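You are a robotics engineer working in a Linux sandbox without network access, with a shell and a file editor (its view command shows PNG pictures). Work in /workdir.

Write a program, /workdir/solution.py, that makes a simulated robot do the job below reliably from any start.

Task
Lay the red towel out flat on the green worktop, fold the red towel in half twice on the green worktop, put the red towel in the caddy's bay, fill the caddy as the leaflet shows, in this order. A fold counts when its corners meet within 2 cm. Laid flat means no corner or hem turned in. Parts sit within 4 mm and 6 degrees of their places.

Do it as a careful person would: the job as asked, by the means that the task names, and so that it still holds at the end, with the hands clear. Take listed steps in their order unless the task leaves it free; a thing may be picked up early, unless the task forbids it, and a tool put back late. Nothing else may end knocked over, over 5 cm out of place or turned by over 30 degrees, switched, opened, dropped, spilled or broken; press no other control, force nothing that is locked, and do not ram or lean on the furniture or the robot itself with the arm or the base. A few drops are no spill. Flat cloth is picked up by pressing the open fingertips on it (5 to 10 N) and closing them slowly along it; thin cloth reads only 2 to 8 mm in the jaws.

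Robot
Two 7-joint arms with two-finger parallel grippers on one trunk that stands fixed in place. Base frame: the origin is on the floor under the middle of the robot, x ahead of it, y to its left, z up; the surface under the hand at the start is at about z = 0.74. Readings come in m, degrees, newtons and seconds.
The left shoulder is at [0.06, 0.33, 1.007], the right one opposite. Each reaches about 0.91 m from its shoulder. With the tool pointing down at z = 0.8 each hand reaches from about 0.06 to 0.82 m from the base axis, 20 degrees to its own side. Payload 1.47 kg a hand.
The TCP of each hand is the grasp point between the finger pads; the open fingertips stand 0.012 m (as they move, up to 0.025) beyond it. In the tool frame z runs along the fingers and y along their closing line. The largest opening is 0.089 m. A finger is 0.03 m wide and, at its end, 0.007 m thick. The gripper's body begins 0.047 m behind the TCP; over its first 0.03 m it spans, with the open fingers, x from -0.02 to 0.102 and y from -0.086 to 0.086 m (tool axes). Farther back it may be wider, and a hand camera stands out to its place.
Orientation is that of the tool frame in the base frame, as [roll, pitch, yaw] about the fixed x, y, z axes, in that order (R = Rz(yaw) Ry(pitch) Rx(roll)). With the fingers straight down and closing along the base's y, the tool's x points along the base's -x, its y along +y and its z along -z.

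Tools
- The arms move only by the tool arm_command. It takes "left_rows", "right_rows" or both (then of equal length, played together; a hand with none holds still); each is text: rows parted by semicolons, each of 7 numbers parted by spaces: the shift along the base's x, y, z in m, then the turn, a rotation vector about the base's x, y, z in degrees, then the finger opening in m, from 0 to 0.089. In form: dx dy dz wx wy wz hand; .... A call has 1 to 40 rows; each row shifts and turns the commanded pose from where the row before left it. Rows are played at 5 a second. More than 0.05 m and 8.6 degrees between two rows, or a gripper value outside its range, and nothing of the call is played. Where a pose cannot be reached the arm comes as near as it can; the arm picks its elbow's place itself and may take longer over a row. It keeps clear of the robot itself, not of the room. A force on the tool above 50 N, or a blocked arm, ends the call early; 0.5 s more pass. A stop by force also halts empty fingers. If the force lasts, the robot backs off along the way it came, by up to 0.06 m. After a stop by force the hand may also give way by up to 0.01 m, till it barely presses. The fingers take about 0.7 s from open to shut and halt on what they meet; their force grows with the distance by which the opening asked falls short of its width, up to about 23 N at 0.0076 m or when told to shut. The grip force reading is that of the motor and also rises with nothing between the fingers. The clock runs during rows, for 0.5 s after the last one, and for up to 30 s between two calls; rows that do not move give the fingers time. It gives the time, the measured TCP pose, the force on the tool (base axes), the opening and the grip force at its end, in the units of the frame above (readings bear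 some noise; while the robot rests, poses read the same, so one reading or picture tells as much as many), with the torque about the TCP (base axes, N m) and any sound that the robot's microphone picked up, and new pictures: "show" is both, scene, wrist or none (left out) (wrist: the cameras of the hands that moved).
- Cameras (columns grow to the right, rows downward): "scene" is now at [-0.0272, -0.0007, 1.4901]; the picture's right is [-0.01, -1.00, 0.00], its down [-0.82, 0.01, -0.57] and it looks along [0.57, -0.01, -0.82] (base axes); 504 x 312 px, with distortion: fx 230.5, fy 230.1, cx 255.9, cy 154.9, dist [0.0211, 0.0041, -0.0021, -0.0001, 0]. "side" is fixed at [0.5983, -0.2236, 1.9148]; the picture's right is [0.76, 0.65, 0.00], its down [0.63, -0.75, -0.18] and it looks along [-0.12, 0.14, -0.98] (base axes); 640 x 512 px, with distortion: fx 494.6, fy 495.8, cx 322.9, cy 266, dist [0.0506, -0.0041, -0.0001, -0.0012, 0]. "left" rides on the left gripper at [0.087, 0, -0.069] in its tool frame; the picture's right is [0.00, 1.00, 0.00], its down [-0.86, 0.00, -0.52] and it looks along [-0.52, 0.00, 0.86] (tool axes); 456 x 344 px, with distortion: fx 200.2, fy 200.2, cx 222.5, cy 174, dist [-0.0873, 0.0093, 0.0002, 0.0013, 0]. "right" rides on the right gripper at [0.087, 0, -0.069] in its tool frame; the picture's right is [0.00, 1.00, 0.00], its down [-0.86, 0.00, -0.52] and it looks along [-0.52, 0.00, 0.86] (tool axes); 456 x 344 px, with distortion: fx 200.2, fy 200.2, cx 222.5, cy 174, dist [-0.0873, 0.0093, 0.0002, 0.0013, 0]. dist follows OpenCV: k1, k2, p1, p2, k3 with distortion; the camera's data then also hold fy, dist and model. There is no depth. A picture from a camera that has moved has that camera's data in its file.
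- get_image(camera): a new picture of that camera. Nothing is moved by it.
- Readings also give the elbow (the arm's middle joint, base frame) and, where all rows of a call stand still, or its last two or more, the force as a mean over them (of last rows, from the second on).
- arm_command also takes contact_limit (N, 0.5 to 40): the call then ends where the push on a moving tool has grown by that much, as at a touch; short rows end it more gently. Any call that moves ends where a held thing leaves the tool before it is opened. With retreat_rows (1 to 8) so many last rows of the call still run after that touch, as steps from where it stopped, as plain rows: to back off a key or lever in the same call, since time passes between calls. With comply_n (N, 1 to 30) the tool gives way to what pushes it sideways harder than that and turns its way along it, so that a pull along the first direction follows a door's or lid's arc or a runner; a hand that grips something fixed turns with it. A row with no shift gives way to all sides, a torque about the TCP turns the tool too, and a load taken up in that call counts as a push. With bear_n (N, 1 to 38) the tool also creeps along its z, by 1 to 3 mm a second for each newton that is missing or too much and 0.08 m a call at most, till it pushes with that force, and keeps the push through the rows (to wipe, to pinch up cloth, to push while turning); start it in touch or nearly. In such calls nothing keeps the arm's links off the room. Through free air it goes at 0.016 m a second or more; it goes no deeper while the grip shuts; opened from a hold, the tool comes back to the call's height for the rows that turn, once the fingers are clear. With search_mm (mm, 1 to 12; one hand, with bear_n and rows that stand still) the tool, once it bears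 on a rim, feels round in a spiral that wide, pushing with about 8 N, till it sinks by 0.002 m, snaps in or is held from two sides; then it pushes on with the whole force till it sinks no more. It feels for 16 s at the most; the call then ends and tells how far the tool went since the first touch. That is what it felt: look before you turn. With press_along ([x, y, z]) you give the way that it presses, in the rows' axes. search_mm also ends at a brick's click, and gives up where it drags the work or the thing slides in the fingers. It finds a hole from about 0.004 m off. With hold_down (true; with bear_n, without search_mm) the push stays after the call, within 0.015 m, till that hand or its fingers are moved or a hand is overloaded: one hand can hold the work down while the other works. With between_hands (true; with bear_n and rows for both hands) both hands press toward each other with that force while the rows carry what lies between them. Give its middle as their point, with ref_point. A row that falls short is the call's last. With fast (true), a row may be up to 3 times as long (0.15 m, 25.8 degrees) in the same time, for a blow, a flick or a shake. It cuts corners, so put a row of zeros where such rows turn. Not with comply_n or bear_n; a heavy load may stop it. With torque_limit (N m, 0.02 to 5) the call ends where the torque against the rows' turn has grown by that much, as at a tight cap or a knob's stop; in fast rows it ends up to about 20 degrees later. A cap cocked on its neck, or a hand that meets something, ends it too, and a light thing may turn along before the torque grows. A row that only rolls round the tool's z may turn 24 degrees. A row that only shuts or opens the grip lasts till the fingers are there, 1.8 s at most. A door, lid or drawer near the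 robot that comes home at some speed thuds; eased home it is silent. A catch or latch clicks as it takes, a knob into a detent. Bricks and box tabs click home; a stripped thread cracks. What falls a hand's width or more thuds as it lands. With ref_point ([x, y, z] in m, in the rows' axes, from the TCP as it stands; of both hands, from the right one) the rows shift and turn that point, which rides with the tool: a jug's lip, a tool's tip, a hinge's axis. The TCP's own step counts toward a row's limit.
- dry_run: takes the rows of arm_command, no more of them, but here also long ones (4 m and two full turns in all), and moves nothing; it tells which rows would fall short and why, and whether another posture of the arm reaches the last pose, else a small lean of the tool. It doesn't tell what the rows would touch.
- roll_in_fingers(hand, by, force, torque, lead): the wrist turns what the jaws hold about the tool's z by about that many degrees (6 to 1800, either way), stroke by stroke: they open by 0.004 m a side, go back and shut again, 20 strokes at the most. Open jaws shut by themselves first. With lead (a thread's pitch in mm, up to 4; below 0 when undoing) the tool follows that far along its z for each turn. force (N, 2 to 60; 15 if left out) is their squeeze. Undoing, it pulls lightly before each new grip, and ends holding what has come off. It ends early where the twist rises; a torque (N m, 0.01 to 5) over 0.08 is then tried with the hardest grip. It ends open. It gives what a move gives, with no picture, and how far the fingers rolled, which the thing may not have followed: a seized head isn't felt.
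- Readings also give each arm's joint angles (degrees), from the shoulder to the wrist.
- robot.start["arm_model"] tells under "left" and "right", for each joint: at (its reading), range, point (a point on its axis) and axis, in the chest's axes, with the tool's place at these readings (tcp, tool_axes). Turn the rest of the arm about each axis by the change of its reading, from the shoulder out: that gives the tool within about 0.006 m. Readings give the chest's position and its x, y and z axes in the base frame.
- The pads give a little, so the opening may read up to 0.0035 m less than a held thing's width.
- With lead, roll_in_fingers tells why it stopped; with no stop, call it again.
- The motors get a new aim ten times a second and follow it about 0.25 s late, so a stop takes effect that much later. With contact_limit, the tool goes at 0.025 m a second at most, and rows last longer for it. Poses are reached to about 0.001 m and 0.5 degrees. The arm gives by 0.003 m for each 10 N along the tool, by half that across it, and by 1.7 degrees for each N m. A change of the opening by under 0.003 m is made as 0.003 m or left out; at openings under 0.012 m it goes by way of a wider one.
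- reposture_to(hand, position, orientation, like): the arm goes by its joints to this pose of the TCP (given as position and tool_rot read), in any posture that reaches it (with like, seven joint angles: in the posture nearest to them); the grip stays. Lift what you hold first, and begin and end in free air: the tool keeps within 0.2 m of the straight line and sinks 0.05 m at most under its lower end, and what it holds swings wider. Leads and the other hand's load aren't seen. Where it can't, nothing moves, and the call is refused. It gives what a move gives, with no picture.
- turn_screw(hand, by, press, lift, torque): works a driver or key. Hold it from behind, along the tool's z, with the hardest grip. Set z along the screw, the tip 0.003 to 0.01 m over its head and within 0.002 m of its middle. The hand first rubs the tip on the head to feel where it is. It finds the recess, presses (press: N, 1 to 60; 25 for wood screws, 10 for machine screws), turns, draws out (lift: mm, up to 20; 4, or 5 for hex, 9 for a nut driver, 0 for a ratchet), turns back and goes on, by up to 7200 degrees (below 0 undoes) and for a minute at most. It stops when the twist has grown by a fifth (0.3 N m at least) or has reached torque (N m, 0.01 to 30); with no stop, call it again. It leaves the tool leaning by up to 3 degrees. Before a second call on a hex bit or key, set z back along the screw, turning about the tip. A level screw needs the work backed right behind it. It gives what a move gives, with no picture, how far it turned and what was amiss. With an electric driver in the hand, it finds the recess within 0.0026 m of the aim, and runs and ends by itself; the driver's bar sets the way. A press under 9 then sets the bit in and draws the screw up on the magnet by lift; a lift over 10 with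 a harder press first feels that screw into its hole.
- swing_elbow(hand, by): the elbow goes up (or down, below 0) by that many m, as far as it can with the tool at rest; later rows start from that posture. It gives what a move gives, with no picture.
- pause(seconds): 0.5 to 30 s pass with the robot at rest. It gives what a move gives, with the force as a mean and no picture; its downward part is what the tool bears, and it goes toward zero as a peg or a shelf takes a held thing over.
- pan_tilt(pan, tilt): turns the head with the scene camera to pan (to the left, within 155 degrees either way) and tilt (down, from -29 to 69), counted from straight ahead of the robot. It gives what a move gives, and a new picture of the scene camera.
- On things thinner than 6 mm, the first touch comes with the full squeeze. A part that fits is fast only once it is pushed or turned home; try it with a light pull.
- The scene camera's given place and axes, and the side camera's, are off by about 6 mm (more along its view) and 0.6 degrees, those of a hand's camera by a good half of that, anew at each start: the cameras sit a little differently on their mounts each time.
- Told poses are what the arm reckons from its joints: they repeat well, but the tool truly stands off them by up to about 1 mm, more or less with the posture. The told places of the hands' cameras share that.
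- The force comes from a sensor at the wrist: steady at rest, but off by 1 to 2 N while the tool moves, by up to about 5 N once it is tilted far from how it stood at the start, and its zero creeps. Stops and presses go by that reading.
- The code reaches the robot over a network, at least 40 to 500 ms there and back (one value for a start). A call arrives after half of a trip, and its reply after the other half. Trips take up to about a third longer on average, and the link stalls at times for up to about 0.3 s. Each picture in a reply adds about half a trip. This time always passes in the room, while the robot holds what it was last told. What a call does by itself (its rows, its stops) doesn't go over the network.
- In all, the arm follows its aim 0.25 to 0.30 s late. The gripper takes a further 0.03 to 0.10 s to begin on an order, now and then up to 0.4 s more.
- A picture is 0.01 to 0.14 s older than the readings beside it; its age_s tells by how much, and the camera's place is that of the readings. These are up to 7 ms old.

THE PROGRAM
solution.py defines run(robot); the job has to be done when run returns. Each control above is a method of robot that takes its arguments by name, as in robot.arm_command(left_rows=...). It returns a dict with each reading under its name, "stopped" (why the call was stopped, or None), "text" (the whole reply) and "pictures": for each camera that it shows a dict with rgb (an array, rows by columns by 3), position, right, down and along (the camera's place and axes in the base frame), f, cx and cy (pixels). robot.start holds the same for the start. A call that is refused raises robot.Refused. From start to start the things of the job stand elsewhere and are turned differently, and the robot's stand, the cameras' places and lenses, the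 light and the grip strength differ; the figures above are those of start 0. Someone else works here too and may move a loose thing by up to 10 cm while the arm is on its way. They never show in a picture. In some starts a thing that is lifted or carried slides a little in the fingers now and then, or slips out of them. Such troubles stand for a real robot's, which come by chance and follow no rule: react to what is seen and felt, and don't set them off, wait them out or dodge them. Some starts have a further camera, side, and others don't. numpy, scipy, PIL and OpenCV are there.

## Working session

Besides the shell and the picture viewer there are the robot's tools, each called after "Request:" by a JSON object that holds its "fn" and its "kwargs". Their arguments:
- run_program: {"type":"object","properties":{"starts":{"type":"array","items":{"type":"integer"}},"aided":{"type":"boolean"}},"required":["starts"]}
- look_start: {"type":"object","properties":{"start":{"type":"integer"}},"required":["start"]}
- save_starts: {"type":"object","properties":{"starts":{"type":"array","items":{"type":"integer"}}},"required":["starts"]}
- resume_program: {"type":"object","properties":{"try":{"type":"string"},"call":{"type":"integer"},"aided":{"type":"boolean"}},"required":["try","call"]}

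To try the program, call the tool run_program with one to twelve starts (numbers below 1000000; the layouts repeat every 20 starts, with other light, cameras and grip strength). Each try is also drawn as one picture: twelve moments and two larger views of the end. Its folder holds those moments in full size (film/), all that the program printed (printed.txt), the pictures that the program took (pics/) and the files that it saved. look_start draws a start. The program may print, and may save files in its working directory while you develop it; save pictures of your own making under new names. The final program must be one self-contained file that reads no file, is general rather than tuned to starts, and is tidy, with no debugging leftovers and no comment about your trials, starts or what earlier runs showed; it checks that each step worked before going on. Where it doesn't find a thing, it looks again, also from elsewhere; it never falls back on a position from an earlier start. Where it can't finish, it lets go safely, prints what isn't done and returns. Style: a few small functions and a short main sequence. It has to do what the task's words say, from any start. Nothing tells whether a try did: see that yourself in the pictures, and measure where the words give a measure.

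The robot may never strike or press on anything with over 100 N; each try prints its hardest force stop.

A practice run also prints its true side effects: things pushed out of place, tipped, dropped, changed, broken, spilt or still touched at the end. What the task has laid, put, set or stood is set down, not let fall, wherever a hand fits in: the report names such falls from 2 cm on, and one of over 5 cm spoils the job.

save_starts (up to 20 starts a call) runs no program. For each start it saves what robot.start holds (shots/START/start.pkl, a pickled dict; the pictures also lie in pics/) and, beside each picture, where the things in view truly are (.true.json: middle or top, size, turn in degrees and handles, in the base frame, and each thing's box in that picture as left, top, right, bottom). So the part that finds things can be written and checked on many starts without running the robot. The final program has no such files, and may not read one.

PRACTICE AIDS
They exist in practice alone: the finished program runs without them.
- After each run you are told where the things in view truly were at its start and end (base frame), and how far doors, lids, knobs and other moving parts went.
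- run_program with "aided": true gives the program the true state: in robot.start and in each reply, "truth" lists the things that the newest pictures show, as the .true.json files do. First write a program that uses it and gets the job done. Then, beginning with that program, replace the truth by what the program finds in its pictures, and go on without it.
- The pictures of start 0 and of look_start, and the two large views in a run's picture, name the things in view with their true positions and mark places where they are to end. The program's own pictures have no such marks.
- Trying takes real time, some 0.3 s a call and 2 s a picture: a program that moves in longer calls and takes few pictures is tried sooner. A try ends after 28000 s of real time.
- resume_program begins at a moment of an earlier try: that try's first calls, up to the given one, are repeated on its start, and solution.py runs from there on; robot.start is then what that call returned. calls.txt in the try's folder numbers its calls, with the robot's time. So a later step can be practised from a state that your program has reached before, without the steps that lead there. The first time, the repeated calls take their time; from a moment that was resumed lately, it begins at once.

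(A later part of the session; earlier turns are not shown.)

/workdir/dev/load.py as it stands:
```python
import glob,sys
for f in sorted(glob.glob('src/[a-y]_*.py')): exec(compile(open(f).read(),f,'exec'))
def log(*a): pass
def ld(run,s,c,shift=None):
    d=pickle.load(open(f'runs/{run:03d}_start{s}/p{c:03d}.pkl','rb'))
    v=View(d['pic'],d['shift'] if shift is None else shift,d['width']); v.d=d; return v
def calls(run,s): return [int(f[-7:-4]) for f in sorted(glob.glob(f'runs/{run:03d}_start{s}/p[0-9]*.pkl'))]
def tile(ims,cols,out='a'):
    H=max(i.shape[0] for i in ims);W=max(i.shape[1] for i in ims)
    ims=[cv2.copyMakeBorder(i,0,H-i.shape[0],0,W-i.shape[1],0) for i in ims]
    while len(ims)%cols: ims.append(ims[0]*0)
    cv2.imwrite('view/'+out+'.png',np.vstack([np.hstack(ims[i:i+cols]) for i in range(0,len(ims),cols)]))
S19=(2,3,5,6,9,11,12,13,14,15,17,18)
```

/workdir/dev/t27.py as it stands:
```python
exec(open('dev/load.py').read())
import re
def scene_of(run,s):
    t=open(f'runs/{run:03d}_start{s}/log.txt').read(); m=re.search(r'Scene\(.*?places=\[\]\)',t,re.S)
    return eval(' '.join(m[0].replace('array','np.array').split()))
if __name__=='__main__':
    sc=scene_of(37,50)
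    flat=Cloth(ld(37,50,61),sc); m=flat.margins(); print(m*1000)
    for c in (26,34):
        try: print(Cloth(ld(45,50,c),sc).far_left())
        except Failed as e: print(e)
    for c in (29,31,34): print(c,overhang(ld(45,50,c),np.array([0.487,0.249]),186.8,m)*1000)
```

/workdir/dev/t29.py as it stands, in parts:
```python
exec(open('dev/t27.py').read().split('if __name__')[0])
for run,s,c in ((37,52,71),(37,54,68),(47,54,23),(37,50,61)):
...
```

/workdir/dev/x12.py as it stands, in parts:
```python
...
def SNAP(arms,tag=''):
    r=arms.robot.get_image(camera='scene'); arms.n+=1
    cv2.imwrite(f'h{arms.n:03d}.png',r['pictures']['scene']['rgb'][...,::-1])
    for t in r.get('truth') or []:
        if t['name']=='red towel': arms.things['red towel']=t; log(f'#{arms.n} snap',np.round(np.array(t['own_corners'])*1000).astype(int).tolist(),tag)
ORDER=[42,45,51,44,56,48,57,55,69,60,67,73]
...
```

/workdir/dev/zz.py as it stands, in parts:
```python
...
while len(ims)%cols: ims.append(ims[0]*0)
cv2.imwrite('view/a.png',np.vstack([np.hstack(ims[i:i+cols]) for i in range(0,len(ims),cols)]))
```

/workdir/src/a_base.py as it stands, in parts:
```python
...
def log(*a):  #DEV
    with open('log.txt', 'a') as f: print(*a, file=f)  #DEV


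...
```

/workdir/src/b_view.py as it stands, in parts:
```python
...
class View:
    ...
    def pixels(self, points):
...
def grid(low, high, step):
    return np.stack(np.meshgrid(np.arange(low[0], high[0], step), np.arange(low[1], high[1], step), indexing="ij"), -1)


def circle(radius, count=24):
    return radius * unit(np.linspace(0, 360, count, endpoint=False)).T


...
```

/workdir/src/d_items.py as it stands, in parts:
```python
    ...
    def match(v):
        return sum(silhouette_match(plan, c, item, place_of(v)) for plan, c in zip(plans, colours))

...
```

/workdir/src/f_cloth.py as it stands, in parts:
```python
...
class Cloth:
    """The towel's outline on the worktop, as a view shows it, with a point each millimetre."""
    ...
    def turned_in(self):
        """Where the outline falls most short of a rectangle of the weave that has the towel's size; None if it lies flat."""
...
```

Request:
{"fn": "run_program", "kwargs": {"starts": [42,45,51,44,56,48,57,55,69,60,67,73], "aided": true}}

```text
start 42: the program ran to its end; ended at 453 s after 219 calls; force stops 0; side effects: none; picture: runs/050_start42/film.png
truly, at the start (base frame, m): red towel middle [0.57, 0.378, 0.758], its own corners [[0.543, 0.437, 0.741], [0.489, 0.319, 0.745], [0.586, 0.237, 0.741], [0.718, 0.402, 0.741]], 32% lying open; green worktop top [0.61, 0.0, 0.74], turned 90.0 degrees; caddy's bay top [0.507, -0.226, 0.746], turned -87.0 degrees; barbecue caddy middle [0.509, -0.26, 0.757], turned -87.0 degrees; ketchup bottle middle [0.487, -0.582, 0.818], turned -137.0 degrees; mustard bottle middle [0.615, -0.574, 0.818], turned 15.0 degrees; salt pot middle [0.402, -0.536, 0.781], turned 69.0 degrees; pepper pot middle [0.527, -0.498, 0.781],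 turned -164.0 degrees
truly, at the end (base frame, m): red towel middle [0.522, -0.216, 0.753], its own corners [[0.629, -0.277, 0.747], [0.624, -0.279, 0.747], [0.636, -0.248, 0.751], [0.635, -0.259, 0.75]], 26% lying open; green worktop top [0.61, 0.0, 0.74], turned 90.0 degrees; caddy's bay top [0.507, -0.226, 0.746], turned -87.0 degrees; barbecue caddy middle [0.509, -0.26, 0.757], turned -87.0 degrees; ketchup bottle middle [0.617, -0.352, 0.824], turned -137.0 degrees; mustard bottle middle [0.546, -0.356, 0.824], turned 35.0 degrees; salt pot middle [0.476, -0.361, 0.787], turned 100.0 degrees; pepper pot middle [0.411, -0.364, 0.787], turned -15.0 degrees
The job is done.

start 45: the program ran to its end; ended at 598 s after 251 calls; force stops 4, the hardest at 50 N; side effects: none; picture: runs/050_start45/film.png
truly, at the start (base frame, m): red towel middle [0.605, 0.319, 0.757], its own corners [[0.588, 0.396, 0.741], [0.486, 0.282, 0.742], [0.6, 0.181, 0.741], [0.759, 0.324, 0.741]], 33% lying open; green worktop top [0.61, -0.05, 0.74], turned 90.0 degrees; caddy's bay top [0.512, -0.293, 0.746], turned -91.0 degrees; barbecue caddy middle [0.511, -0.327, 0.757], turned -91.0 degrees; ketchup bottle middle [0.63, -0.543, 0.818], turned -96.0 degrees; mustard bottle middle [0.473, -0.614, 0.818], turned 59.0 degrees; salt pot middle [0.566, -0.631, 0.781], turned 80.0 degrees; pepper pot middle [0.539, -0.516, 0.781], turned 92.0 degrees
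truly, at the end (base frame, m): red towel middle [0.491, 0.354, 0.743], its own corners [[0.543, 0.117, 0.741], [0.601, 0.248, 0.742], [0.459, 0.596, 0.741], [0.473, 0.485, 0.741]], 57% lying open; green worktop top [0.61, -0.05, 0.74], turned 90.0 degrees; caddy's bay top [0.512, -0.293, 0.746], turned -91.0 degrees; barbecue caddy middle [0.511, -0.327, 0.757], turned -91.0 degrees; ketchup bottle middle [0.63, -0.543, 0.818], turned -96.0 degrees; mustard bottle middle [0.473, -0.614, 0.818], turned 59.0 degrees; salt pot middle [0.566, -0.631, 0.781], turned 80.0 degrees; pepper pot middle [0.539, -0.516, 0.781], turned 92.0 degrees
Attempt 1 with the towel ended: forced.
Attempt 2 with the towel ended: the towel did not come to lie flat.
Attempt 3 with the towel ended: the left hand did not get to its place.
Attempt 4 with the towel ended: the left hand did not get to its place.
Stopped, since the towel did not work out. Not done: lay the towel flat, fold it twice and put it in the bay; put the ketchup bottle in its hole; put the mustard bottle in its hole; put the salt pot in its hole; put the pepper pot in its hole.

start 51: the program ran to its end; ended at 586 s after 231 calls; force stops 0; side effects: none; picture: runs/050_start51/film.png
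truly, at the start (base frame, m): red towel middle [0.485, 0.474, 0.756], its own corners [[0.452, 0.539, 0.741], [0.383, 0.419, 0.745], [0.487, 0.331, 0.741], [0.667, 0.466, 0.741]], 36% lying open; green worktop top [0.51, 0.0, 0.74], turned 90.0 degrees; caddy's bay top [0.401, -0.184, 0.746], turned -95.0 degrees; barbecue caddy middle [0.398, -0.218, 0.757], turned -95.0 degrees; ketchup bottle middle [0.387, -0.423, 0.818], turned -17.0 degrees; mustard bottle middle [0.404, -0.585, 0.818], turned -141.0 degrees; salt pot middle [0.503, -0.452, 0.781], turned -97.0 degrees; pepper pot middle [0.494, -0.591, 0.781], turned -114.0 degrees; leaflet middle [0.684, -0.34, 0.873], turned -90.0 degrees
truly, at the end (base frame, m): red towel middle [0.409, -0.188, 0.755], its own corners [[0.498, -0.251, 0.751], [0.505, -0.25, 0.75], [0.507, -0.253, 0.747], [0.497, -0.232, 0.747]], 23% lying open; green worktop top [0.51, 0.0, 0.74], turned 90.0 degrees; caddy's bay top [0.397, -0.186, 0.746], turned -96.0 degrees; barbecue caddy middle [0.393, -0.219, 0.757], turned -96.0 degrees; ketchup bottle middle [0.485, -0.328, 0.824], turned -17.0 degrees; mustard bottle middle [0.413, -0.322, 0.824], turned -112.0 degrees; salt pot middle [0.343, -0.313, 0.787], turned 162.0 degrees; pepper pot middle [0.494, -0.591, 0.781], turned -114.0 degrees; leaflet middle [0.684, -0.34, 0.873], turned -90.0 degrees
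Stopped, since the salt pot was not found. Not done: put the salt pot in its hole; put the pepper pot in its hole.

start 44: the program ran to its end; ended at 396 s after 192 calls; force stops 0; side effects: none; picture: runs/050_start44/film.png
truly, at the start (base frame, m): red towel middle [0.388, 0.388, 0.757], its own corners [[0.362, 0.458, 0.741], [0.262, 0.346, 0.741], [0.398, 0.252, 0.741], [0.566, 0.396, 0.741]], 37% lying open; green worktop top [0.46, 0.0, 0.74], turned 90.0 degrees; caddy's bay top [0.352, -0.199, 0.746], turned -82.0 degrees; barbecue caddy middle [0.357, -0.233, 0.757], turned -82.0 degrees; ketchup bottle middle [0.325, -0.621, 0.818], turned 20.0 degrees; mustard bottle middle [0.445, -0.474, 0.818], turned 52.0 degrees; salt pot middle [0.445, -0.58, 0.781], turned 120.0 degrees; pepper pot middle [0.325, -0.516, 0.781], turned -9.0 degrees; leaflet middle [0.634, -0.34, 0.873], turned -90.0 degrees
truly, at the end (base frame, m): red towel middle [0.365, -0.2, 0.755], its own corners [[0.474, -0.247, 0.747], [0.451, -0.226, 0.747], [0.469, -0.252, 0.748], [0.473, -0.233, 0.749]], 23% lying open; green worktop top [0.46, 0.0, 0.74], turned 90.0 degrees; caddy's bay top [0.352, -0.199, 0.746], turned -82.0 degrees; barbecue caddy middle [0.357, -0.233, 0.757], turned -82.0 degrees; ketchup bottle middle [0.473, -0.314, 0.824], turned 40.0 degrees; mustard bottle middle [0.402, -0.327, 0.824], turned 72.0 degrees; salt pot middle [0.335, -0.337, 0.787], turned 116.0 degrees; pepper pot middle [0.268, -0.345, 0.787], turned 10.0 degrees; leaflet middle [0.634, -0.34, 0.873], turned -90.0 degrees
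The job is done.

start 56: the program ran to its end; ended at 1442 s after 500 calls; force stops 0; side effects: none; picture: runs/050_start56/film.png
truly, at the start (base frame, m): red towel middle [0.639, 0.382, 0.758], its own corners [[0.587, 0.443, 0.741], [0.544, 0.331, 0.763], [0.663, 0.239, 0.741], [0.792, 0.43, 0.741]], 32% lying open; green worktop top [0.61, -0.05, 0.74], turned 90.0 degrees; caddy's bay top [0.514, -0.273, 0.746], turned -84.0 degrees; barbecue caddy middle [0.517, -0.306, 0.757], turned -84.0 degrees; ketchup bottle middle [0.494, -0.508, 0.818], turned -4.0 degrees; mustard bottle middle [0.413, -0.576, 0.818], turned 18.0 degrees; salt pot middle [0.559, -0.548, 0.781], turned 13.0 degrees; pepper pot middle [0.57, -0.628, 0.781], turned -60.0 degrees
truly, at the end (base frame, m): red towel middle [0.493, 0.368, 0.747], its own corners [[0.42, 0.47, 0.741], [0.366, 0.557, 0.741], [0.501, 0.146, 0.743], [0.522, 0.154, 0.741]], 47% lying open; green worktop top [0.61, -0.05, 0.74], turned 90.0 degrees; caddy's bay top [0.514, -0.273, 0.746], turned -84.0 degrees; barbecue caddy middle [0.517, -0.306, 0.757], turned -84.0 degrees; ketchup bottle middle [0.494, -0.508, 0.818], turned -4.0 degrees; mustard bottle middle [0.413, -0.576, 0.818], turned 18.0 degrees; salt pot middle [0.559, -0.548, 0.781], turned 13.0 degrees; pepper pot middle [0.57, -0.628, 0.781], turned -60.0 degrees
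Attempt 1 with the towel ended: forced.
Attempt 2 with the towel ended: the towel did not come to lie flat.
Attempt 3 with the towel ended: the towel did not come to lie flat.
Attempt 4 with the towel ended: the towel did not come to lie flat.
Stopped, since the towel did not work out. Not done: lay the towel flat, fold it twice and put it in the bay; put the ketchup bottle in its hole; put the mustard bottle in its hole; put the salt pot in its hole; put the pepper pot in its hole.

start 48: the program ran to its end; ended at 413 s after 180 calls; force stops 0; side effects: none; picture: runs/050_start48/film.png
truly, at the start (base frame, m): red towel middle [0.552, 0.279, 0.759], its own corners [[0.498, 0.333, 0.741], [0.463, 0.2, 0.741], [0.589, 0.159, 0.741], [0.71, 0.315, 0.741]], 30% lying open; green worktop top [0.61, -0.1, 0.74], turned 90.0 degrees; caddy's bay top [0.525, -0.334, 0.746], turned -180.0 degrees; barbecue caddy middle [0.491, -0.335, 0.757], turned -180.0 degrees; ketchup bottle middle [0.471, -0.525, 0.818], turned -9.0 degrees; mustard bottle middle [0.595, -0.568, 0.818], turned 14.0 degrees; salt pot middle [0.638, -0.655, 0.781], turned 160.0 degrees; pepper pot middle [0.428, -0.629, 0.781], turned 45.0 degrees; leaflet middle [0.783, -0.49, 0.873], turned -90.0 degrees
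truly, at the end (base frame, m): red towel middle [0.525, -0.336, 0.752], its own corners [[0.459, -0.429, 0.752], [0.461, -0.439, 0.75], [0.463, -0.434, 0.749], [0.462, -0.436, 0.747]], 25% lying open; green worktop top [0.61, -0.1, 0.74], turned 90.0 degrees; caddy's bay top [0.525, -0.334, 0.746], turned -180.0 degrees; barbecue caddy middle [0.491, -0.335, 0.757], turned -180.0 degrees; ketchup bottle middle [0.391, -0.438, 0.824], turned -9.0 degrees; mustard bottle middle [0.39, -0.366, 0.824], turned 14.0 degrees; salt pot middle [0.389, -0.297, 0.787], turned 70.0 degrees; pepper pot middle [0.389, -0.231, 0.787], turned 44.0 degrees
The job is done.

start 57: the program ran to its end; ended at 452 s after 199 calls; force stops 0; side effects: none; picture: runs/050_start57/film.png
truly, at the start (base frame, m): red towel middle [0.529, 0.376, 0.759], its own corners [[0.499, 0.439, 0.741], [0.441, 0.332, 0.773], [0.554, 0.245, 0.741], [0.669, 0.412, 0.741]], 29% lying open; green worktop top [0.61, -0.05, 0.74], turned 90.0 degrees; caddy's bay top [0.503, -0.246, 0.746], turned -94.0 degrees; barbecue caddy middle [0.5, -0.28, 0.757], turned -94.0 degrees; ketchup bottle middle [0.553, -0.493, 0.818], turned -137.0 degrees; mustard bottle middle [0.378, -0.523, 0.818], turned -136.0 degrees; salt pot middle [0.608, -0.574, 0.781], turned -27.0 degrees; pepper pot middle [0.529, -0.592, 0.781], turned 21.0 degrees
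truly, at the end (base frame, m): red towel middle [0.513, -0.24, 0.753], its own corners [[0.621, -0.297, 0.749], [0.618, -0.295, 0.747], [0.625, -0.284, 0.755], [0.619, -0.303, 0.752]], 24% lying open; green worktop top [0.61, -0.05, 0.74], turned 90.0 degrees; caddy's bay top [0.503, -0.246, 0.746], turned -94.0 degrees; barbecue caddy middle [0.5, -0.28, 0.757], turned -94.0 degrees; ketchup bottle middle [0.596, -0.385, 0.824], turned -137.0 degrees; mustard bottle middle [0.523, -0.381, 0.824], turned -106.0 degrees; salt pot middle [0.453, -0.376, 0.787], turned -7.0 degrees; pepper pot middle [0.39, -0.371, 0.787], turned 36.0 degrees
The job is done.

start 55: the program ran to its end; ended at 480 s after 203 calls; force stops 0; side effects: none; picture: runs/050_start55/film.png
truly, at the start (base frame, m): red towel middle [0.66, 0.312, 0.757], its own corners [[0.624, 0.391, 0.741], [0.568, 0.255, 0.742], [0.686, 0.185, 0.741], [0.804, 0.343, 0.741]], 31% lying open; green worktop top [0.66, -0.1, 0.74], turned 90.0 degrees; caddy's bay top [0.541, -0.271, 0.746], turned -91.0 degrees; barbecue caddy middle [0.541, -0.305, 0.757], turned -91.0 degrees; ketchup bottle middle [0.502, -0.676, 0.818], turned -179.0 degrees; mustard bottle middle [0.548, -0.515, 0.818], turned -57.0 degrees; salt pot middle [0.647, -0.497, 0.781], turned -50.0 degrees; pepper pot middle [0.47, -0.562, 0.781], turned 12.0 degrees
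truly, at the end (base frame, m): red towel middle [0.549, -0.28, 0.752], its own corners [[0.651, -0.339, 0.748], [0.644, -0.338, 0.747], [0.645, -0.345, 0.754], [0.649, -0.341, 0.748]], 25% lying open; green worktop top [0.66, -0.1, 0.74], turned 90.0 degrees; caddy's bay top [0.537, -0.273, 0.746], turned -92.0 degrees; barbecue caddy middle [0.536, -0.307, 0.757], turned -92.0 degrees; ketchup bottle middle [0.636, -0.409, 0.824], turned -172.0 degrees; mustard bottle middle [0.564, -0.406, 0.824], turned -47.0 degrees; salt pot middle [0.493, -0.404, 0.787], turned -176.0 degrees; pepper pot middle [0.429, -0.401, 0.787], turned 21.0 degrees
The job is done.

start 69: the program ran to its end; ended at 1791 s after 670 calls; force stops 0; side effects: pressed on lobby with the arm or base; picture: runs/050_start69/film.png
truly, at the start (base frame, m): red towel middle [0.417, 0.258, 0.759], its own corners [[0.351, 0.309, 0.741], [0.337, 0.15, 0.741], [0.509, 0.174, 0.741], [0.535, 0.375, 0.741]], 32% lying open; green worktop top [0.46, -0.1, 0.74], turned 90.0 degrees; caddy's bay top [0.346, -0.265, 0.746], turned -87.0 degrees; barbecue caddy middle [0.347, -0.299, 0.757], turned -87.0 degrees; ketchup bottle middle [0.308, -0.537, 0.818], turned 100.0 degrees; mustard bottle middle [0.375, -0.609, 0.818], turned 76.0 degrees; salt pot middle [0.482, -0.538, 0.781], turned 148.0 degrees; pepper pot middle [0.326, -0.692, 0.781], turned 61.0 degrees; leaflet middle [0.634, -0.44, 0.873], turned -90.0 degrees
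truly, at the end (base frame, m): red towel middle [0.418, 0.31, 0.748], its own corners [[0.258, 0.518, 0.744], [0.394, 0.34, 0.741], [0.531, 0.08, 0.747], [0.386, 0.173, 0.747]], 37% lying open; green worktop top [0.46, -0.1, 0.74], turned 90.0 degrees; caddy's bay top [0.346, -0.265, 0.746], turned -87.0 degrees; barbecue caddy middle [0.347, -0.299, 0.757], turned -87.0 degrees; ketchup bottle middle [0.308, -0.537, 0.818], turned 100.0 degrees; mustard bottle middle [0.375, -0.609, 0.818], turned 76.0 degrees; salt pot middle [0.482, -0.538, 0.781], turned 148.0 degrees; pepper pot middle [0.326, -0.692, 0.781], turned 61.0 degrees; leaflet middle [0.634, -0.44, 0.873], turned -90.0 degrees
Attempt 1 with the towel ended: the towel did not come to lie flat.
Attempt 2 with the towel ended: the strip's end was not caught.
Attempt 3 with the towel ended: the towel did not come to lie flat.
Attempt 4 with the towel ended: the towel did not come to lie flat.
Stopped, since the towel did not work out. Not done: lay the towel flat, fold it twice and put it in the bay; put the ketchup bottle in its hole; put the mustard bottle in its hole; put the salt pot in its hole; put the pepper pot in its hole.

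start 60: the program ran to its end; ended at 570 s after 234 calls; force stops 0; side effects: none; picture: runs/050_start60/film.png
truly, at the start (base frame, m): red towel middle [0.486, 0.391, 0.755], its own corners [[0.424, 0.437, 0.741], [0.395, 0.29, 0.742], [0.565, 0.272, 0.741], [0.647, 0.469, 0.741]], 37% lying open; green worktop top [0.56, 0.0, 0.74], turned 90.0 degrees; caddy's bay top [0.453, -0.216, 0.746], turned -96.0 degrees; barbecue caddy middle [0.45, -0.25, 0.757], turned -96.0 degrees; ketchup bottle middle [0.454, -0.467, 0.818], turned -83.0 degrees; mustard bottle middle [0.458, -0.546, 0.818], turned -80.0 degrees; salt pot middle [0.379, -0.552, 0.781], turned 153.0 degrees; pepper pot middle [0.361, -0.473, 0.781], turned -17.0 degrees; leaflet middle [0.729, -0.312, 0.873], turned -90.0 degrees
truly, at the end (base frame, m): red towel middle [0.465, -0.216, 0.753], its own corners [[0.559, -0.286, 0.747], [0.566, -0.273, 0.747], [0.567, -0.269, 0.747], [0.565, -0.261, 0.747]], 25% lying open; green worktop top [0.56, 0.0, 0.74], turned 90.0 degrees; caddy's bay top [0.453, -0.216, 0.746], turned -96.0 degrees; barbecue caddy middle [0.45, -0.25, 0.757], turned -96.0 degrees; ketchup bottle middle [0.541, -0.358, 0.824], turned -83.0 degrees; mustard bottle middle [0.47, -0.352, 0.824], turned -165.0 degrees; salt pot middle [0.401, -0.345, 0.787], turned -177.0 degrees; pepper pot middle [0.335, -0.337, 0.787], turned -17.0 degrees
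The job is done.

start 67: the program ran to its end; ended at 644 s after 301 calls; force stops 0; side effects: none; picture: runs/050_start67/film.png
truly, at the start (base frame, m): red towel middle [0.484, 0.405, 0.76], its own corners [[0.425, 0.471, 0.741], [0.392, 0.336, 0.752], [0.519, 0.285, 0.741], [0.594, 0.481, 0.741]], 29% lying open; green worktop top [0.46, 0.05, 0.74], turned 90.0 degrees; caddy's bay top [0.34, -0.209, 0.746], turned -91.0 degrees; barbecue caddy middle [0.339, -0.243, 0.757], turned -91.0 degrees; ketchup bottle middle [0.371, -0.457, 0.818], turned 166.0 degrees; mustard bottle middle [0.236, -0.434, 0.818], turned 91.0 degrees; salt pot middle [0.444, -0.472, 0.781], turned 55.0 degrees; pepper pot middle [0.329, -0.525, 0.781], turned 179.0 degrees; leaflet middle [0.608, -0.285, 0.873], turned -89.0 degrees
truly, at the end (base frame, m): red towel middle [0.351, -0.211, 0.756], its own corners [[0.444, -0.272, 0.749], [0.436, -0.272, 0.747], [0.444, -0.257, 0.752], [0.453, -0.258, 0.75]], 22% lying open; green worktop top [0.46, 0.05, 0.74], turned 90.0 degrees; caddy's bay top [0.34, -0.209, 0.746], turned -91.0 degrees; barbecue caddy middle [0.339, -0.243, 0.757], turned -91.0 degrees; ketchup bottle middle [0.441, -0.342, 0.824], turned -165.0 degrees; mustard bottle middle [0.37, -0.343, 0.824], turned 121.0 degrees; salt pot middle [0.446, 0.11, 0.781], turned 60.0 degrees; pepper pot middle [0.329, -0.525, 0.781], turned 179.0 degrees; leaflet middle [0.608, -0.285, 0.873], turned -89.0 degrees
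Stopped, since the salt pot did not go into its hole. Not done: put the salt pot in its hole; put the pepper pot in its hole.

start 73: the program ran to its end; ended at 1603 s after 661 calls; force stops 0; side effects: none; picture: runs/050_start73/film.png
truly, at the start (base frame, m): red towel middle [0.636, 0.329, 0.757], its own corners [[0.572, 0.376, 0.741], [0.568, 0.236, 0.741], [0.712, 0.213, 0.741], [0.807, 0.415, 0.741]], 35% lying open; green worktop top [0.66, -0.05, 0.74], turned 90.0 degrees; caddy's bay top [0.568, -0.23, 0.746], turned -97.0 degrees; barbecue caddy middle [0.564, -0.263, 0.757], turned -97.0 degrees; ketchup bottle middle [0.502, -0.673, 0.818], turned -18.0 degrees; mustard bottle middle [0.445, -0.602, 0.818], turned -175.0 degrees; salt pot middle [0.657, -0.513, 0.781], turned -95.0 degrees; pepper pot middle [0.431, -0.471, 0.781], turned -17.0 degrees
truly, at the end (base frame, m): red towel middle [0.579, -0.231, 0.753], its own corners [[0.669, -0.297, 0.754], [0.676, -0.294, 0.757], [0.681, -0.292, 0.75], [0.676, -0.291, 0.748]], 24% lying open; green worktop top [0.66, -0.05, 0.74], turned 90.0 degrees; caddy's bay top [0.568, -0.23, 0.746], turned -97.0 degrees; barbecue caddy middle [0.564, -0.263, 0.757], turned -97.0 degrees; ketchup bottle middle [0.652, -0.375, 0.824], turned 2.0 degrees; mustard bottle middle [0.582, -0.367, 0.824], turned -145.0 degrees; salt pot middle [0.512, -0.358, 0.787], turned 156.0 degrees; pepper pot middle [0.447, -0.349, 0.787], turned -17.0 degrees
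Attempt 1 with the towel ended: the towel's corners do not meet.
Attempt 2 with the towel ended: the towel did not come to lie flat.
Attempt 3 with the towel ended: the towel did not come to lie flat.
The job is done.
```

```bash
cd /workdir; python3 dev/t28.py 50 | cut -c1-420
```

```text
42 0.0 f4.4 tugs3 shear3,1 p23,23 F1 -2,-2|-5,-3 p23,29 
   #77 corner 500,166,88 -3,-3|2,-7 #80 [66,43]>-2,-4 
   #86 stack 157,228 -3,-3|10,-8 halves -4,4 MAX 14 p81 LB0.07 raised MAX 18 hanging MAX 19 in bay MAX 18 bay 5610 0 #102 stowed MAX 33 K M S P SLIP#177 P SLIP#195 P | END MAX 33 The job is done.
44 0.012 f6.4 tugs2 shear14,14 p24,24 F1 0,-11|-8,-12 p24,24 
   #63 corner 402,203,91 0,-10|0,-5 #66 [66,55]>2,-5 
   #72 stack 156,232 -1,-10|13,-7 halves -2,4 MAX 15 p128 
   #81 stack 153,230 0,-12|15,-6 halves -2,3 MAX 16 p128 
   #89 stack 155,229 1,-12|23,-7 halves -4,4 MAX 24 p108 LB0.0 raised MAX 26 hanging MAX 26 in bay MAX 25 bay 5551 0 #105 stowed MAX 32 K M S P | END MAX 32 The job is done.
45 0.012 f6.2 tugs3 shear1,0 p28,24 F1 -6,-1|-3,-2 p24,24 
   #76 corner 500,87,89 -5,0|2,-1 #79 [66,55]>0,-8 
   #83 stack 161,226 -6,0|11,-10 halves 8,-6 MAX 20 #83 FAILED forced failed MAX 20 bay 0 0 
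   #94 shake left 0.0028 #208 FAILED the towel did not come to lie flat failed MAX 486 bay 0 0 REC #219 FAILED the left hand did not get to its place failed MAX 486 bay 0 0 REC #237 FAILED the left hand did not get to its place failed MAX 486 | END MAX 486 Stopped, since the towel did not work out. Not done: lay the towel flat, fold it twice and put it in
48 0.012 f2.9 tugs2 shear-12,-7 p40,23 F1 4,-5|5,-4 p23,23 
   #72 corner 492,95,87 -1,0|5,-5 #75 [66,55]>1,-10 
   #81 stack 156,226 -10,16|5,-5 halves -4,2 MAX 19 p85 LB0.04 raised MAX 11 hanging MAX 15 in bay MAX 10 bay 5811 0 #97 stowed MAX 10 K M S P | END MAX 10 The job is done.
51 0.0 f30.8 scrape#48 f6.9 tugs5 shear-11,-7 p24,28 F1 6,-2|3,-2 p24,28 
   #118 corner 410,225,87 0,7|2,-2 #121 [66,43]>-6,-4 
   #127 stack 156,223 -2,10|3,-2 halves -2,11 MAX 20 p72 LB0.0 raised MAX 20 hanging MAX 23 in bay MAX 19 bay 5006 0 #144 stowed MAX 23 K M S | END MAX 23 Stopped, since the salt pot was not found. Not done: put the salt pot in its hole; put the pepper po
55 0.012 f4.7 tugs3 shear4,4 p29,29 F1 -3,-3|-6,-5 p24,24 
   #75 corner 543,107,89 -3,-2|4,-6 #78 [66,55]>1,-7 
   #84 stack 161,226 -4,-3|7,-6 halves 6,-4 MAX 13 p72 LB0.01 raised MAX 11 hanging MAX 9 in bay MAX 13 bay 5846 0 #99 stowed MAX 11 K SLIP#113 K M S P | END MAX 10 The job is done.
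56 0.0 f4.9 tugs3 shear1,0 p28,28 F1 -3,-2|-4,-1 p24,28 
   #77 corner 491,140,89 -3,-2|5,-11 #80 [66,43]>-2,-7 
   #86 stack 158,225 -3,-2|12,-9 halves 2,-4 MAX 18 p66 LB0.22 raised MAX 15 
   #98 stack 155,217 3,-8|18,-11 halves 0,2 MAX 22 
   #102 stack 155,216 3,-8|18,-11 halves 0,2 MAX 22 p129 
   #111 stack 153,223 1,-9|9,-3 halves 2,7 MAX 15 p91 LB0.0 raised MAX 21 hanging MAX 17 in bay MAX 16 bay 4070 0 #127 stowed MAX 16 #127 FAILED forced failed MAX 16 bay 4051 0 
   #135 shake right 0.0066 
   #144 shake left 0.0032 #255 FAILED the towel did not come to lie flat failed MAX 426 bay 0 0 
   #266 shake left 0.0063 #372 FAILED the towel did not come to lie flat failed MAX 430 bay 0 0 
   #383 shake left 0.0049 #493 FAILED the towel did not come to lie flat failed MAX 433 | END MAX 433 Stopped, since the towel did not work out. Not done: lay the towel flat, fold it twice and put it in
57 0.0 f4.2 tugs4 shear0,3 p24,24 F1 -7,0|-4,-3 p24,24 
   #89 corner 498,156,88 -5,0|1,-2 #92 [66,43]>0,-8 
   #98 stack 161,225 -6,0|12,-7 halves 6,-6 MAX 19 p72 LB0.08 raised MAX 13 hanging MAX 17 in bay MAX 14 bay 5629 0 #114 stowed MAX 20 K M S REC P | END MAX 20 The job is done.
60 0.012 f35.8 scrape#41 f4.3 tugs5 shear2,-1 p23,23 F1 3,1|4,0 p23,29 
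   #104 corner 445,184,89 -5,6|3,0 #107 [66,55]>4,-9 
   #113 stack 165,228 -11,9|3,0 halves -13,6 MAX 22 p72 LB0.08 raised MAX 13 hanging MAX 11 in bay MAX 11 bay 5841 0 #130 stowed MAX 26 K M SLIP#163 M S P | END MAX 26 The job is done.
67 0.0 f2.9 tugs3 shear7,4 p24,24 F1 -2,-5|-6,-5 p24,27 
   #80 corner 414,192,86 -2,-4|-2,-2 #83 [66,43]>-8,5 
   #89 stack 157,231 -3,-5|9,-27 halves -9,0 MAX 37 p120 
   #98 stack 156,232 -2,-3|7,-27 halves -8,1 MAX 33 p123 
   #106 stack 155,233 -1,-6|6,-22 halves -14,3 MAX 24 p99 LB0.0 raised MAX 25 hanging MAX 25 in bay MAX 22 bay 4645 0 #122 stowed MAX 22 K M S SLIP#191 S #200 UP S #214 UP S S S S S | END MAX 22 Stopped, since the salt pot did not go into its hole. Not done: put the salt pot in its hole; put th
69 0.0 f23.6 scrape#42 f10.4 scrape#75 f8.4 scrape#109 f9.2 scrape#181 f7.7 scrape#216 #222 FAILED the towel did not come to lie flat failed MAX 423 bay 0 0 
   #233 shake left 0.002 f65.3 scrape#323 f4.4 tugs21 shear-1,2 p25,28 F1 7,3|4,3 p25,20 p25,20 p25,20 #359 FAILED the strip's end was not caught failed MAX 367 bay 0 0 
   #391 shake left 0.0025 REC #522 FAILED the towel did not come to lie flat failed MAX 518 bay 0 0 
   #535 shake left 0.0048 #662 FAILED the towel did not come to lie flat failed MAX 516 | END MAX 516 Stopped, since the towel did not work out. Not done: lay the towel flat, fold it twice and put it in
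73 0.012 f31.1 scrape#42 f4.2 tugs3 shear-10,-7 p25,25 F1 3,-4|2,-5 p25,25 
   #101 corner 548,172,87 -3,2|2,-5 #104 [66,55]>-2,-9 
   #110 stack 157,226 -10,14|2,-5 halves -4,2 MAX 17 p72 LB0.17 raised MAX 12 
   #122 stack 166,206 -3,10|9,-3 halves -10,-2 MAX 17 #122 FAILED the towel's corners do not meet failed MAX 17 bay 0 0 
   #133 shake left 0.0032 #244 FAILED the towel did not come to lie flat failed MAX 441 bay 0 0 
   #255 shake left 0.0032 #365 FAILED the towel did not come to lie flat failed MAX 404 bay 0 0 
   #376 shake left 0.0044 f4.3 tugs49 shear5,3 p25,29 F1 3,4|4,4 p25,29 
   #550 corner 547,166,88 -8,4|3,3 #553 [66,55]>0,-5 
   #559 stack 162,228 -11,6|4,3 halves -8,6 MAX 18 p72 LB0.06 raised MAX 10 hanging MAX 12 in bay MAX 14 bay 5207 0 #574 stowed MAX 14 K M S P | END MAX 14 The job is done.
```

```bash
cd /workdir; cat > dev/t30.py <<'P'
# corners at each stage from F1 on, relative to the bottom layer's corner; order: Dleft Uleft Uright Dright
import sys,re,glob,numpy as np
run=int(sys.argv[1]); f=lambda v:','.join(str(int(round(x))) for x in v)
for d in sorted(glob.glob(f'runs/{run:03d}_start*'),key=lambda d:int(d.split('start')[1])):
    if len(sys.argv)>2 and d.split('start')[1] not in sys.argv[2].split(','): continue
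    out=[d.split('start')[1]]; C=None; order=None; prev=None
    for l in open(d+'/log.txt'):
        m=re.match(r'#(\d+) (look \w+|snap) (\[\[.*?\]\])(.*)',l)
        if m: C=np.array(eval(m[3]))
        if l.startswith('aim'):
            left=np.argsort(-C[:,1]); L=sorted(left[:2],key=lambda i:C[i,0]); R=sorted(left[2:],key=lambda i:C[i,0])
            order=[L[1],L[0],R[0],R[1]]   # far half goes down first
        if order is None: continue
        c=C[order]
        if m and 'doubled' in m[4]: out.append(f'F1 L {f(c[1]-c[0])} R {f(c[2]-c[3])}')
        if l.startswith('corner'): out.append(f'| took {f(prev[order][2]-prev[order][3])} strip {f(c[2]-c[3])}')
        if l.startswith('landing'): out.append(f'land {f(c[2]-c[3])}')
        tag='stack' if l.startswith('stack') else 'stowed' if l.startswith('stowed') else m[4].strip() if m and m[4].strip() in('raised','in bay') else None
        if tag: out.append(f'\n    {tag:7s}'+'  '.join(f(x-c[0]*[1,1,0]-[0,0,740]) for x in c))
        if l.startswith('FAILED'): break
        if m and 'right' in m[2] and not any('strip' in o for o in out): prev=C
    print(*out)
P
python3 dev/t30.py 50 42,45,48,51,55,57,60
```

```text
42 F1 L -2,-2,-1 R -5,-3,-1 | took -8,-9,4 strip 2,-7,3 land 11,-8,0 
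    stack  0,0,2  -3,-3,1  -1,-2,9  -11,6,8 
    raised 0,0,70  -1,2,70  1,1,87  -2,6,87 
    in bay 0,0,9  -2,-2,7  -3,9,17  3,13,16 
    stowed 0,0,7  -5,-2,7  7,29,11  6,17,10
45 F1 L -6,-1,-1 R -3,-2,0 | took -10,3,-5 strip 2,-1,0 land 12,-12,3 
    stack  0,0,3  -6,0,1  11,-11,3  0,-1,4
48 F1 L -5,4,-1 R -4,5,-3 | took -12,8,-4 strip 1,0,-7 land 12,-12,-4 
    stack  0,0,2  -5,5,1  7,-8,2  -3,8,3 
    raised 0,0,72  -1,5,70  8,0,75  4,7,76 
    in bay 0,0,10  1,-2,9  1,6,13  0,-4,12 
    stowed 0,0,9  -1,-2,7  -4,5,12  -2,-5,10
51 F1 L -3,2,0 R -6,2,-3 | took -6,-3,3 strip 0,-7,-3 land 8,-18,-2 
    stack  0,0,1  -3,2,1  1,-15,11  -1,-5,7 
    raised 0,0,81  4,-4,72  9,-17,85  6,-7,84 
    in bay 0,0,12  -15,6,7  -18,-2,19  -7,-2,15 
    stowed 0,0,7  -10,21,7  -9,3,11  -2,4,10
55 F1 L -3,-3,-6 R -6,-5,-7 | took -12,0,-2 strip 4,-6,6 land 2,-3,0 
    stack  0,0,3  -4,-3,1  8,-8,4  1,-2,4 
    raised 0,0,85  -4,-5,81  5,-3,87  2,-1,86 
    in bay 0,0,14  -5,3,8  -4,-3,19  0,0,16 
    stowed 0,0,8  -6,1,7  -5,-7,14  -1,-3,8
57 F1 L -7,0,-6 R -4,-3,-1 | took -12,-5,-5 strip 1,-2,1 land 15,-9,3 
    stack  0,0,4  -6,0,1  9,-10,8  -3,-3,7 
    raised 0,0,83  -9,-2,79  2,-6,85  0,0,84 
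    in bay 0,0,13  -1,4,8  -10,-2,17  -3,-1,15 
    stowed 0,0,9  -3,2,7  4,13,15  -2,-6,12
60 F1 L -4,0,-1 R -3,-1,-2 | took -17,-7,-1 strip 5,-6,2 land 8,-11,10 
    stack  0,0,2  -3,0,1  17,-10,3  6,-1,4 
    raised 0,0,93  -1,-2,93  8,-5,84  2,1,92 
    in bay 0,0,16  -2,2,15  -4,-6,8  0,-1,15 
    stowed 0,0,7  -2,8,7  -8,-17,7  -1,-4,7
```

```bash
cd /workdir; cat > dev/lk.py <<'P'
# lk.py cols run start from to [every] : left-hand survey pictures, small
import sys,os,pickle,cv2,numpy as np,glob
cols,run,s,a,b=map(int,sys.argv[1:6]); ev=int(sys.argv[6]) if len(sys.argv)>6 else 1; ims=[]
for f in sorted(glob.glob(f'runs/{run:03d}_start{s}/p[0-9]*.pkl')):
    c=int(f[-7:-4])
    if not a<=c<=b: continue
    d=pickle.load(open(f,'rb'))
    if d['hand']!='left' or d['at'][2]<1.0: continue
    im=d['pic']['rgb'][10:190,100:350,::-1].copy(); t=d['truth'].get('red towel',{})
    cv2.putText(im,f"{c} {t.get('lies_open','')}",(3,14),0,0.5,(0,255,255),1); ims.append(im)
ims=ims[::ev]
while len(ims)%cols: ims.append(ims[0]*0)
cv2.imwrite('view/a.png',np.vstack([np.hstack(ims[i:i+cols]) for i in range(0,len(ims),cols)]))
P
python3 dev/lk.py 6 50 73 125 245; cp view/a.png view/b.png; python3 dev/lk.py 6 50 45 85 215; python3 -c "
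import cv2,numpy as np
cv2.imwrite('view/a.png',np.vstack([cv2.imread('view/b.png'),cv2.imread('view/a.png')]))"; grep -E "stopped|RECOVER" runs/050_start45/log.txt | cut -c1-250 | head
```

```text
#221 t=540.3 (1.4) L [0.47  0.546 1.086] [99  0  3] F[0.0, -1.5, 1.1] w0.0444 j[-26  -4  -1 102  -2  80  73] stopped in row 5 (left hand): the force on the tool passed its limit at 50 N (the readings are from after the 
RECOVER left
#225 t=550.7 (1.2) L [0.466 0.548 1.241] [99  3  4] F[-0.3, -0.1, 1.2] w0.0448 j[-16   3 -12  69  -2 104  71] stopped in row 4 (left hand): the force on the tool passed its limit at 50 N (the readings are from after the 
#239 t=573.2 (1.4) L [0.468 0.549 1.098] [99  1  5] F[0.4, -0.4, 1.6] w0.0452 j[-22  -5  -4 102  -4  81  74] stopped in row 4 (left hand): the force on the tool passed its limit at 50 N (the readings are from after the 
RECOVER left
#243 t=584.6 (1.3) L [0.466 0.55  1.242] [100   3   5] F[0.7, 0.6, 1.1] w0.0448 j[-15   3 -12  68  -3 104  72] stopped in row 4 (left hand): the force on the tool passed its limit at 50 N (the readings are from after the 
```

View /workdir/view/a.png

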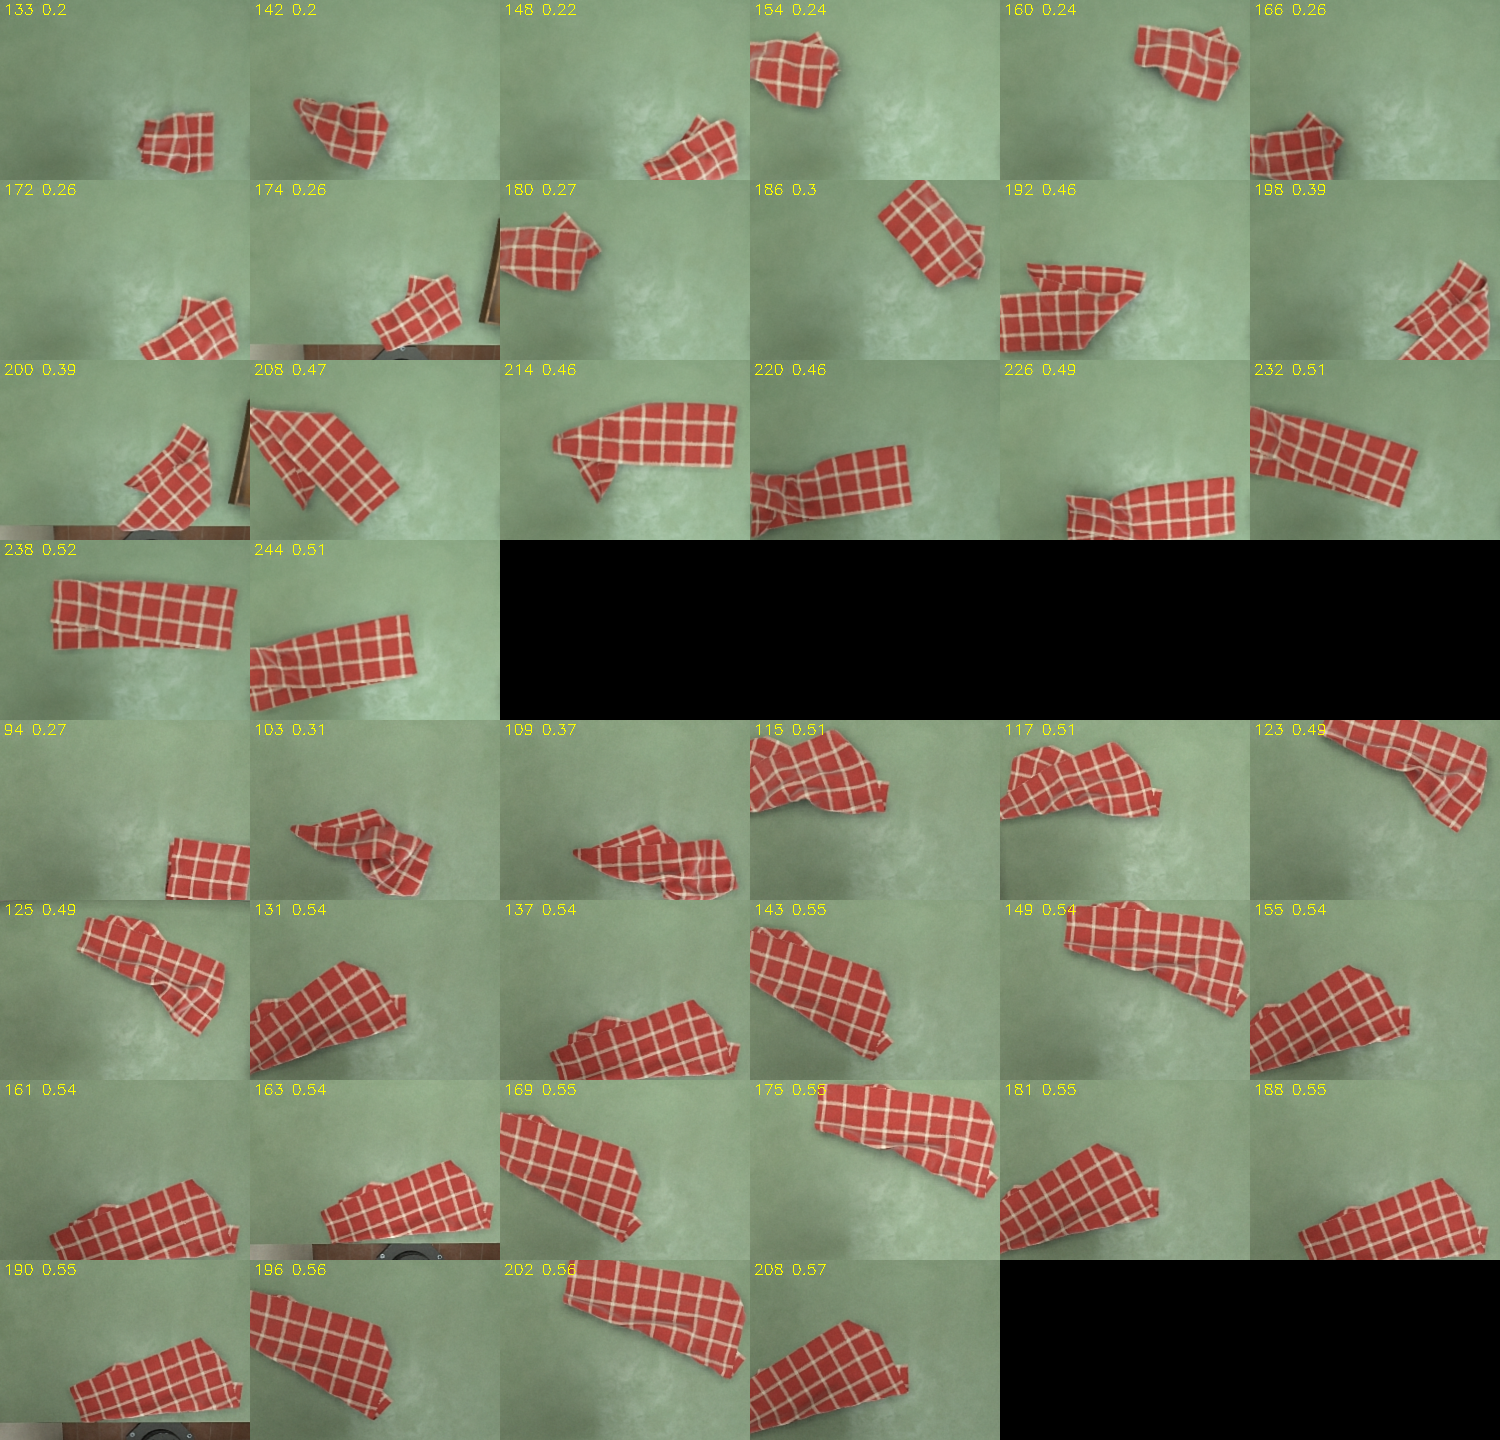

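```bash
cd /workdir; grep -B1 -E "^flat" runs/050_start69/log.txt | grep -v "^--" | head -12 | cut -c1-140; grep -E "^scrape" runs/050_start69/log.txt | head -5; cat > dev/t31.py <<'P'
# t31.py run start calls : plans of the towel with outline and worst place
import sys; exec(open('dev/t27.py').read().split("if __name__")[0])
run,s=int(sys.argv[1]),int(sys.argv[2]); sc=scene_of(run,s); ims=[]
for c in map(int,sys.argv[3].split(',')):
    v=ld(run,s,c); cl=Cloth(v,sc); p=cl.turned_in()
    xy=grid(cl.middle-[0.18,0.26],cl.middle+[0.18,0.26],0.0008)
    r,k=v.pixels(np.dstack([xy,np.full(xy.shape[:2],0.742)])).astype(np.float32)
    im=cv2.remap(v.picture['rgb'][...,::-1].copy(),k,r,cv2.INTER_CUBIC)
    P=lambda q:tuple(int(x) for x in ((np.array(q[:2])-xy[0,0])/0.0008)[::-1])
    for e in cl.edge[::6]: cv2.circle(im,P(e),0,(255,255,0))
    for e in v.d['truth']['red towel']['own_corners']: cv2.circle(im,P(e),4,(255,0,0))
    if p is not None: cv2.circle(im,P(p),12,(0,255,255))
    im=im[::-1,::-1].copy(); cv2.putText(im,f'{s}:{c}',(3,14),0,0.5,(0,255,255),1); ims.append(im)
tile(ims,2)
P
```

```text
laid
flat 23.6 [0.437 0.296]
laid
flat 10.4 [0.44  0.296]
laid
flat 8.4 [0.44  0.296]
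laid
flat 9.2 [0.44  0.297]
laid
flat 7.7 [0.44  0.297]
laid
flat 65.3 [0.438 0.296]
scrape [ 0.323 -0.045] 236.2220196060095
scrape [ 0.332 -0.071] 239.28347145647737
scrape [ 0.317 -0.065] 235.3980046873645
scrape [ 0.324 -0.067] 237.46148733437252
scrape [ 0.319 -0.067] 235.9588074980469
```

```bash
cd /workdir; python3 dev/t31.py 50 69 42,75,109,216;  grep -E "^#(42|75|109|216) " runs/050_start69/log.txt
```

```text
#42 look left [[315, -15, 741], [589, -83, 742], [589, 352, 741], [297, 355, 741]] 0.95
#75 look left [[321, -74, 741], [614, -68, 742], [591, 364, 741], [297, 351, 741]] 0.98
#109 look left [[308, -68, 741], [600, -79, 742], [610, 358, 741], [315, 362, 741]] 0.99
#216 look left [[310, -69, 741], [602, -77, 741], [608, 357, 741], [314, 362, 741]] 0.99
```

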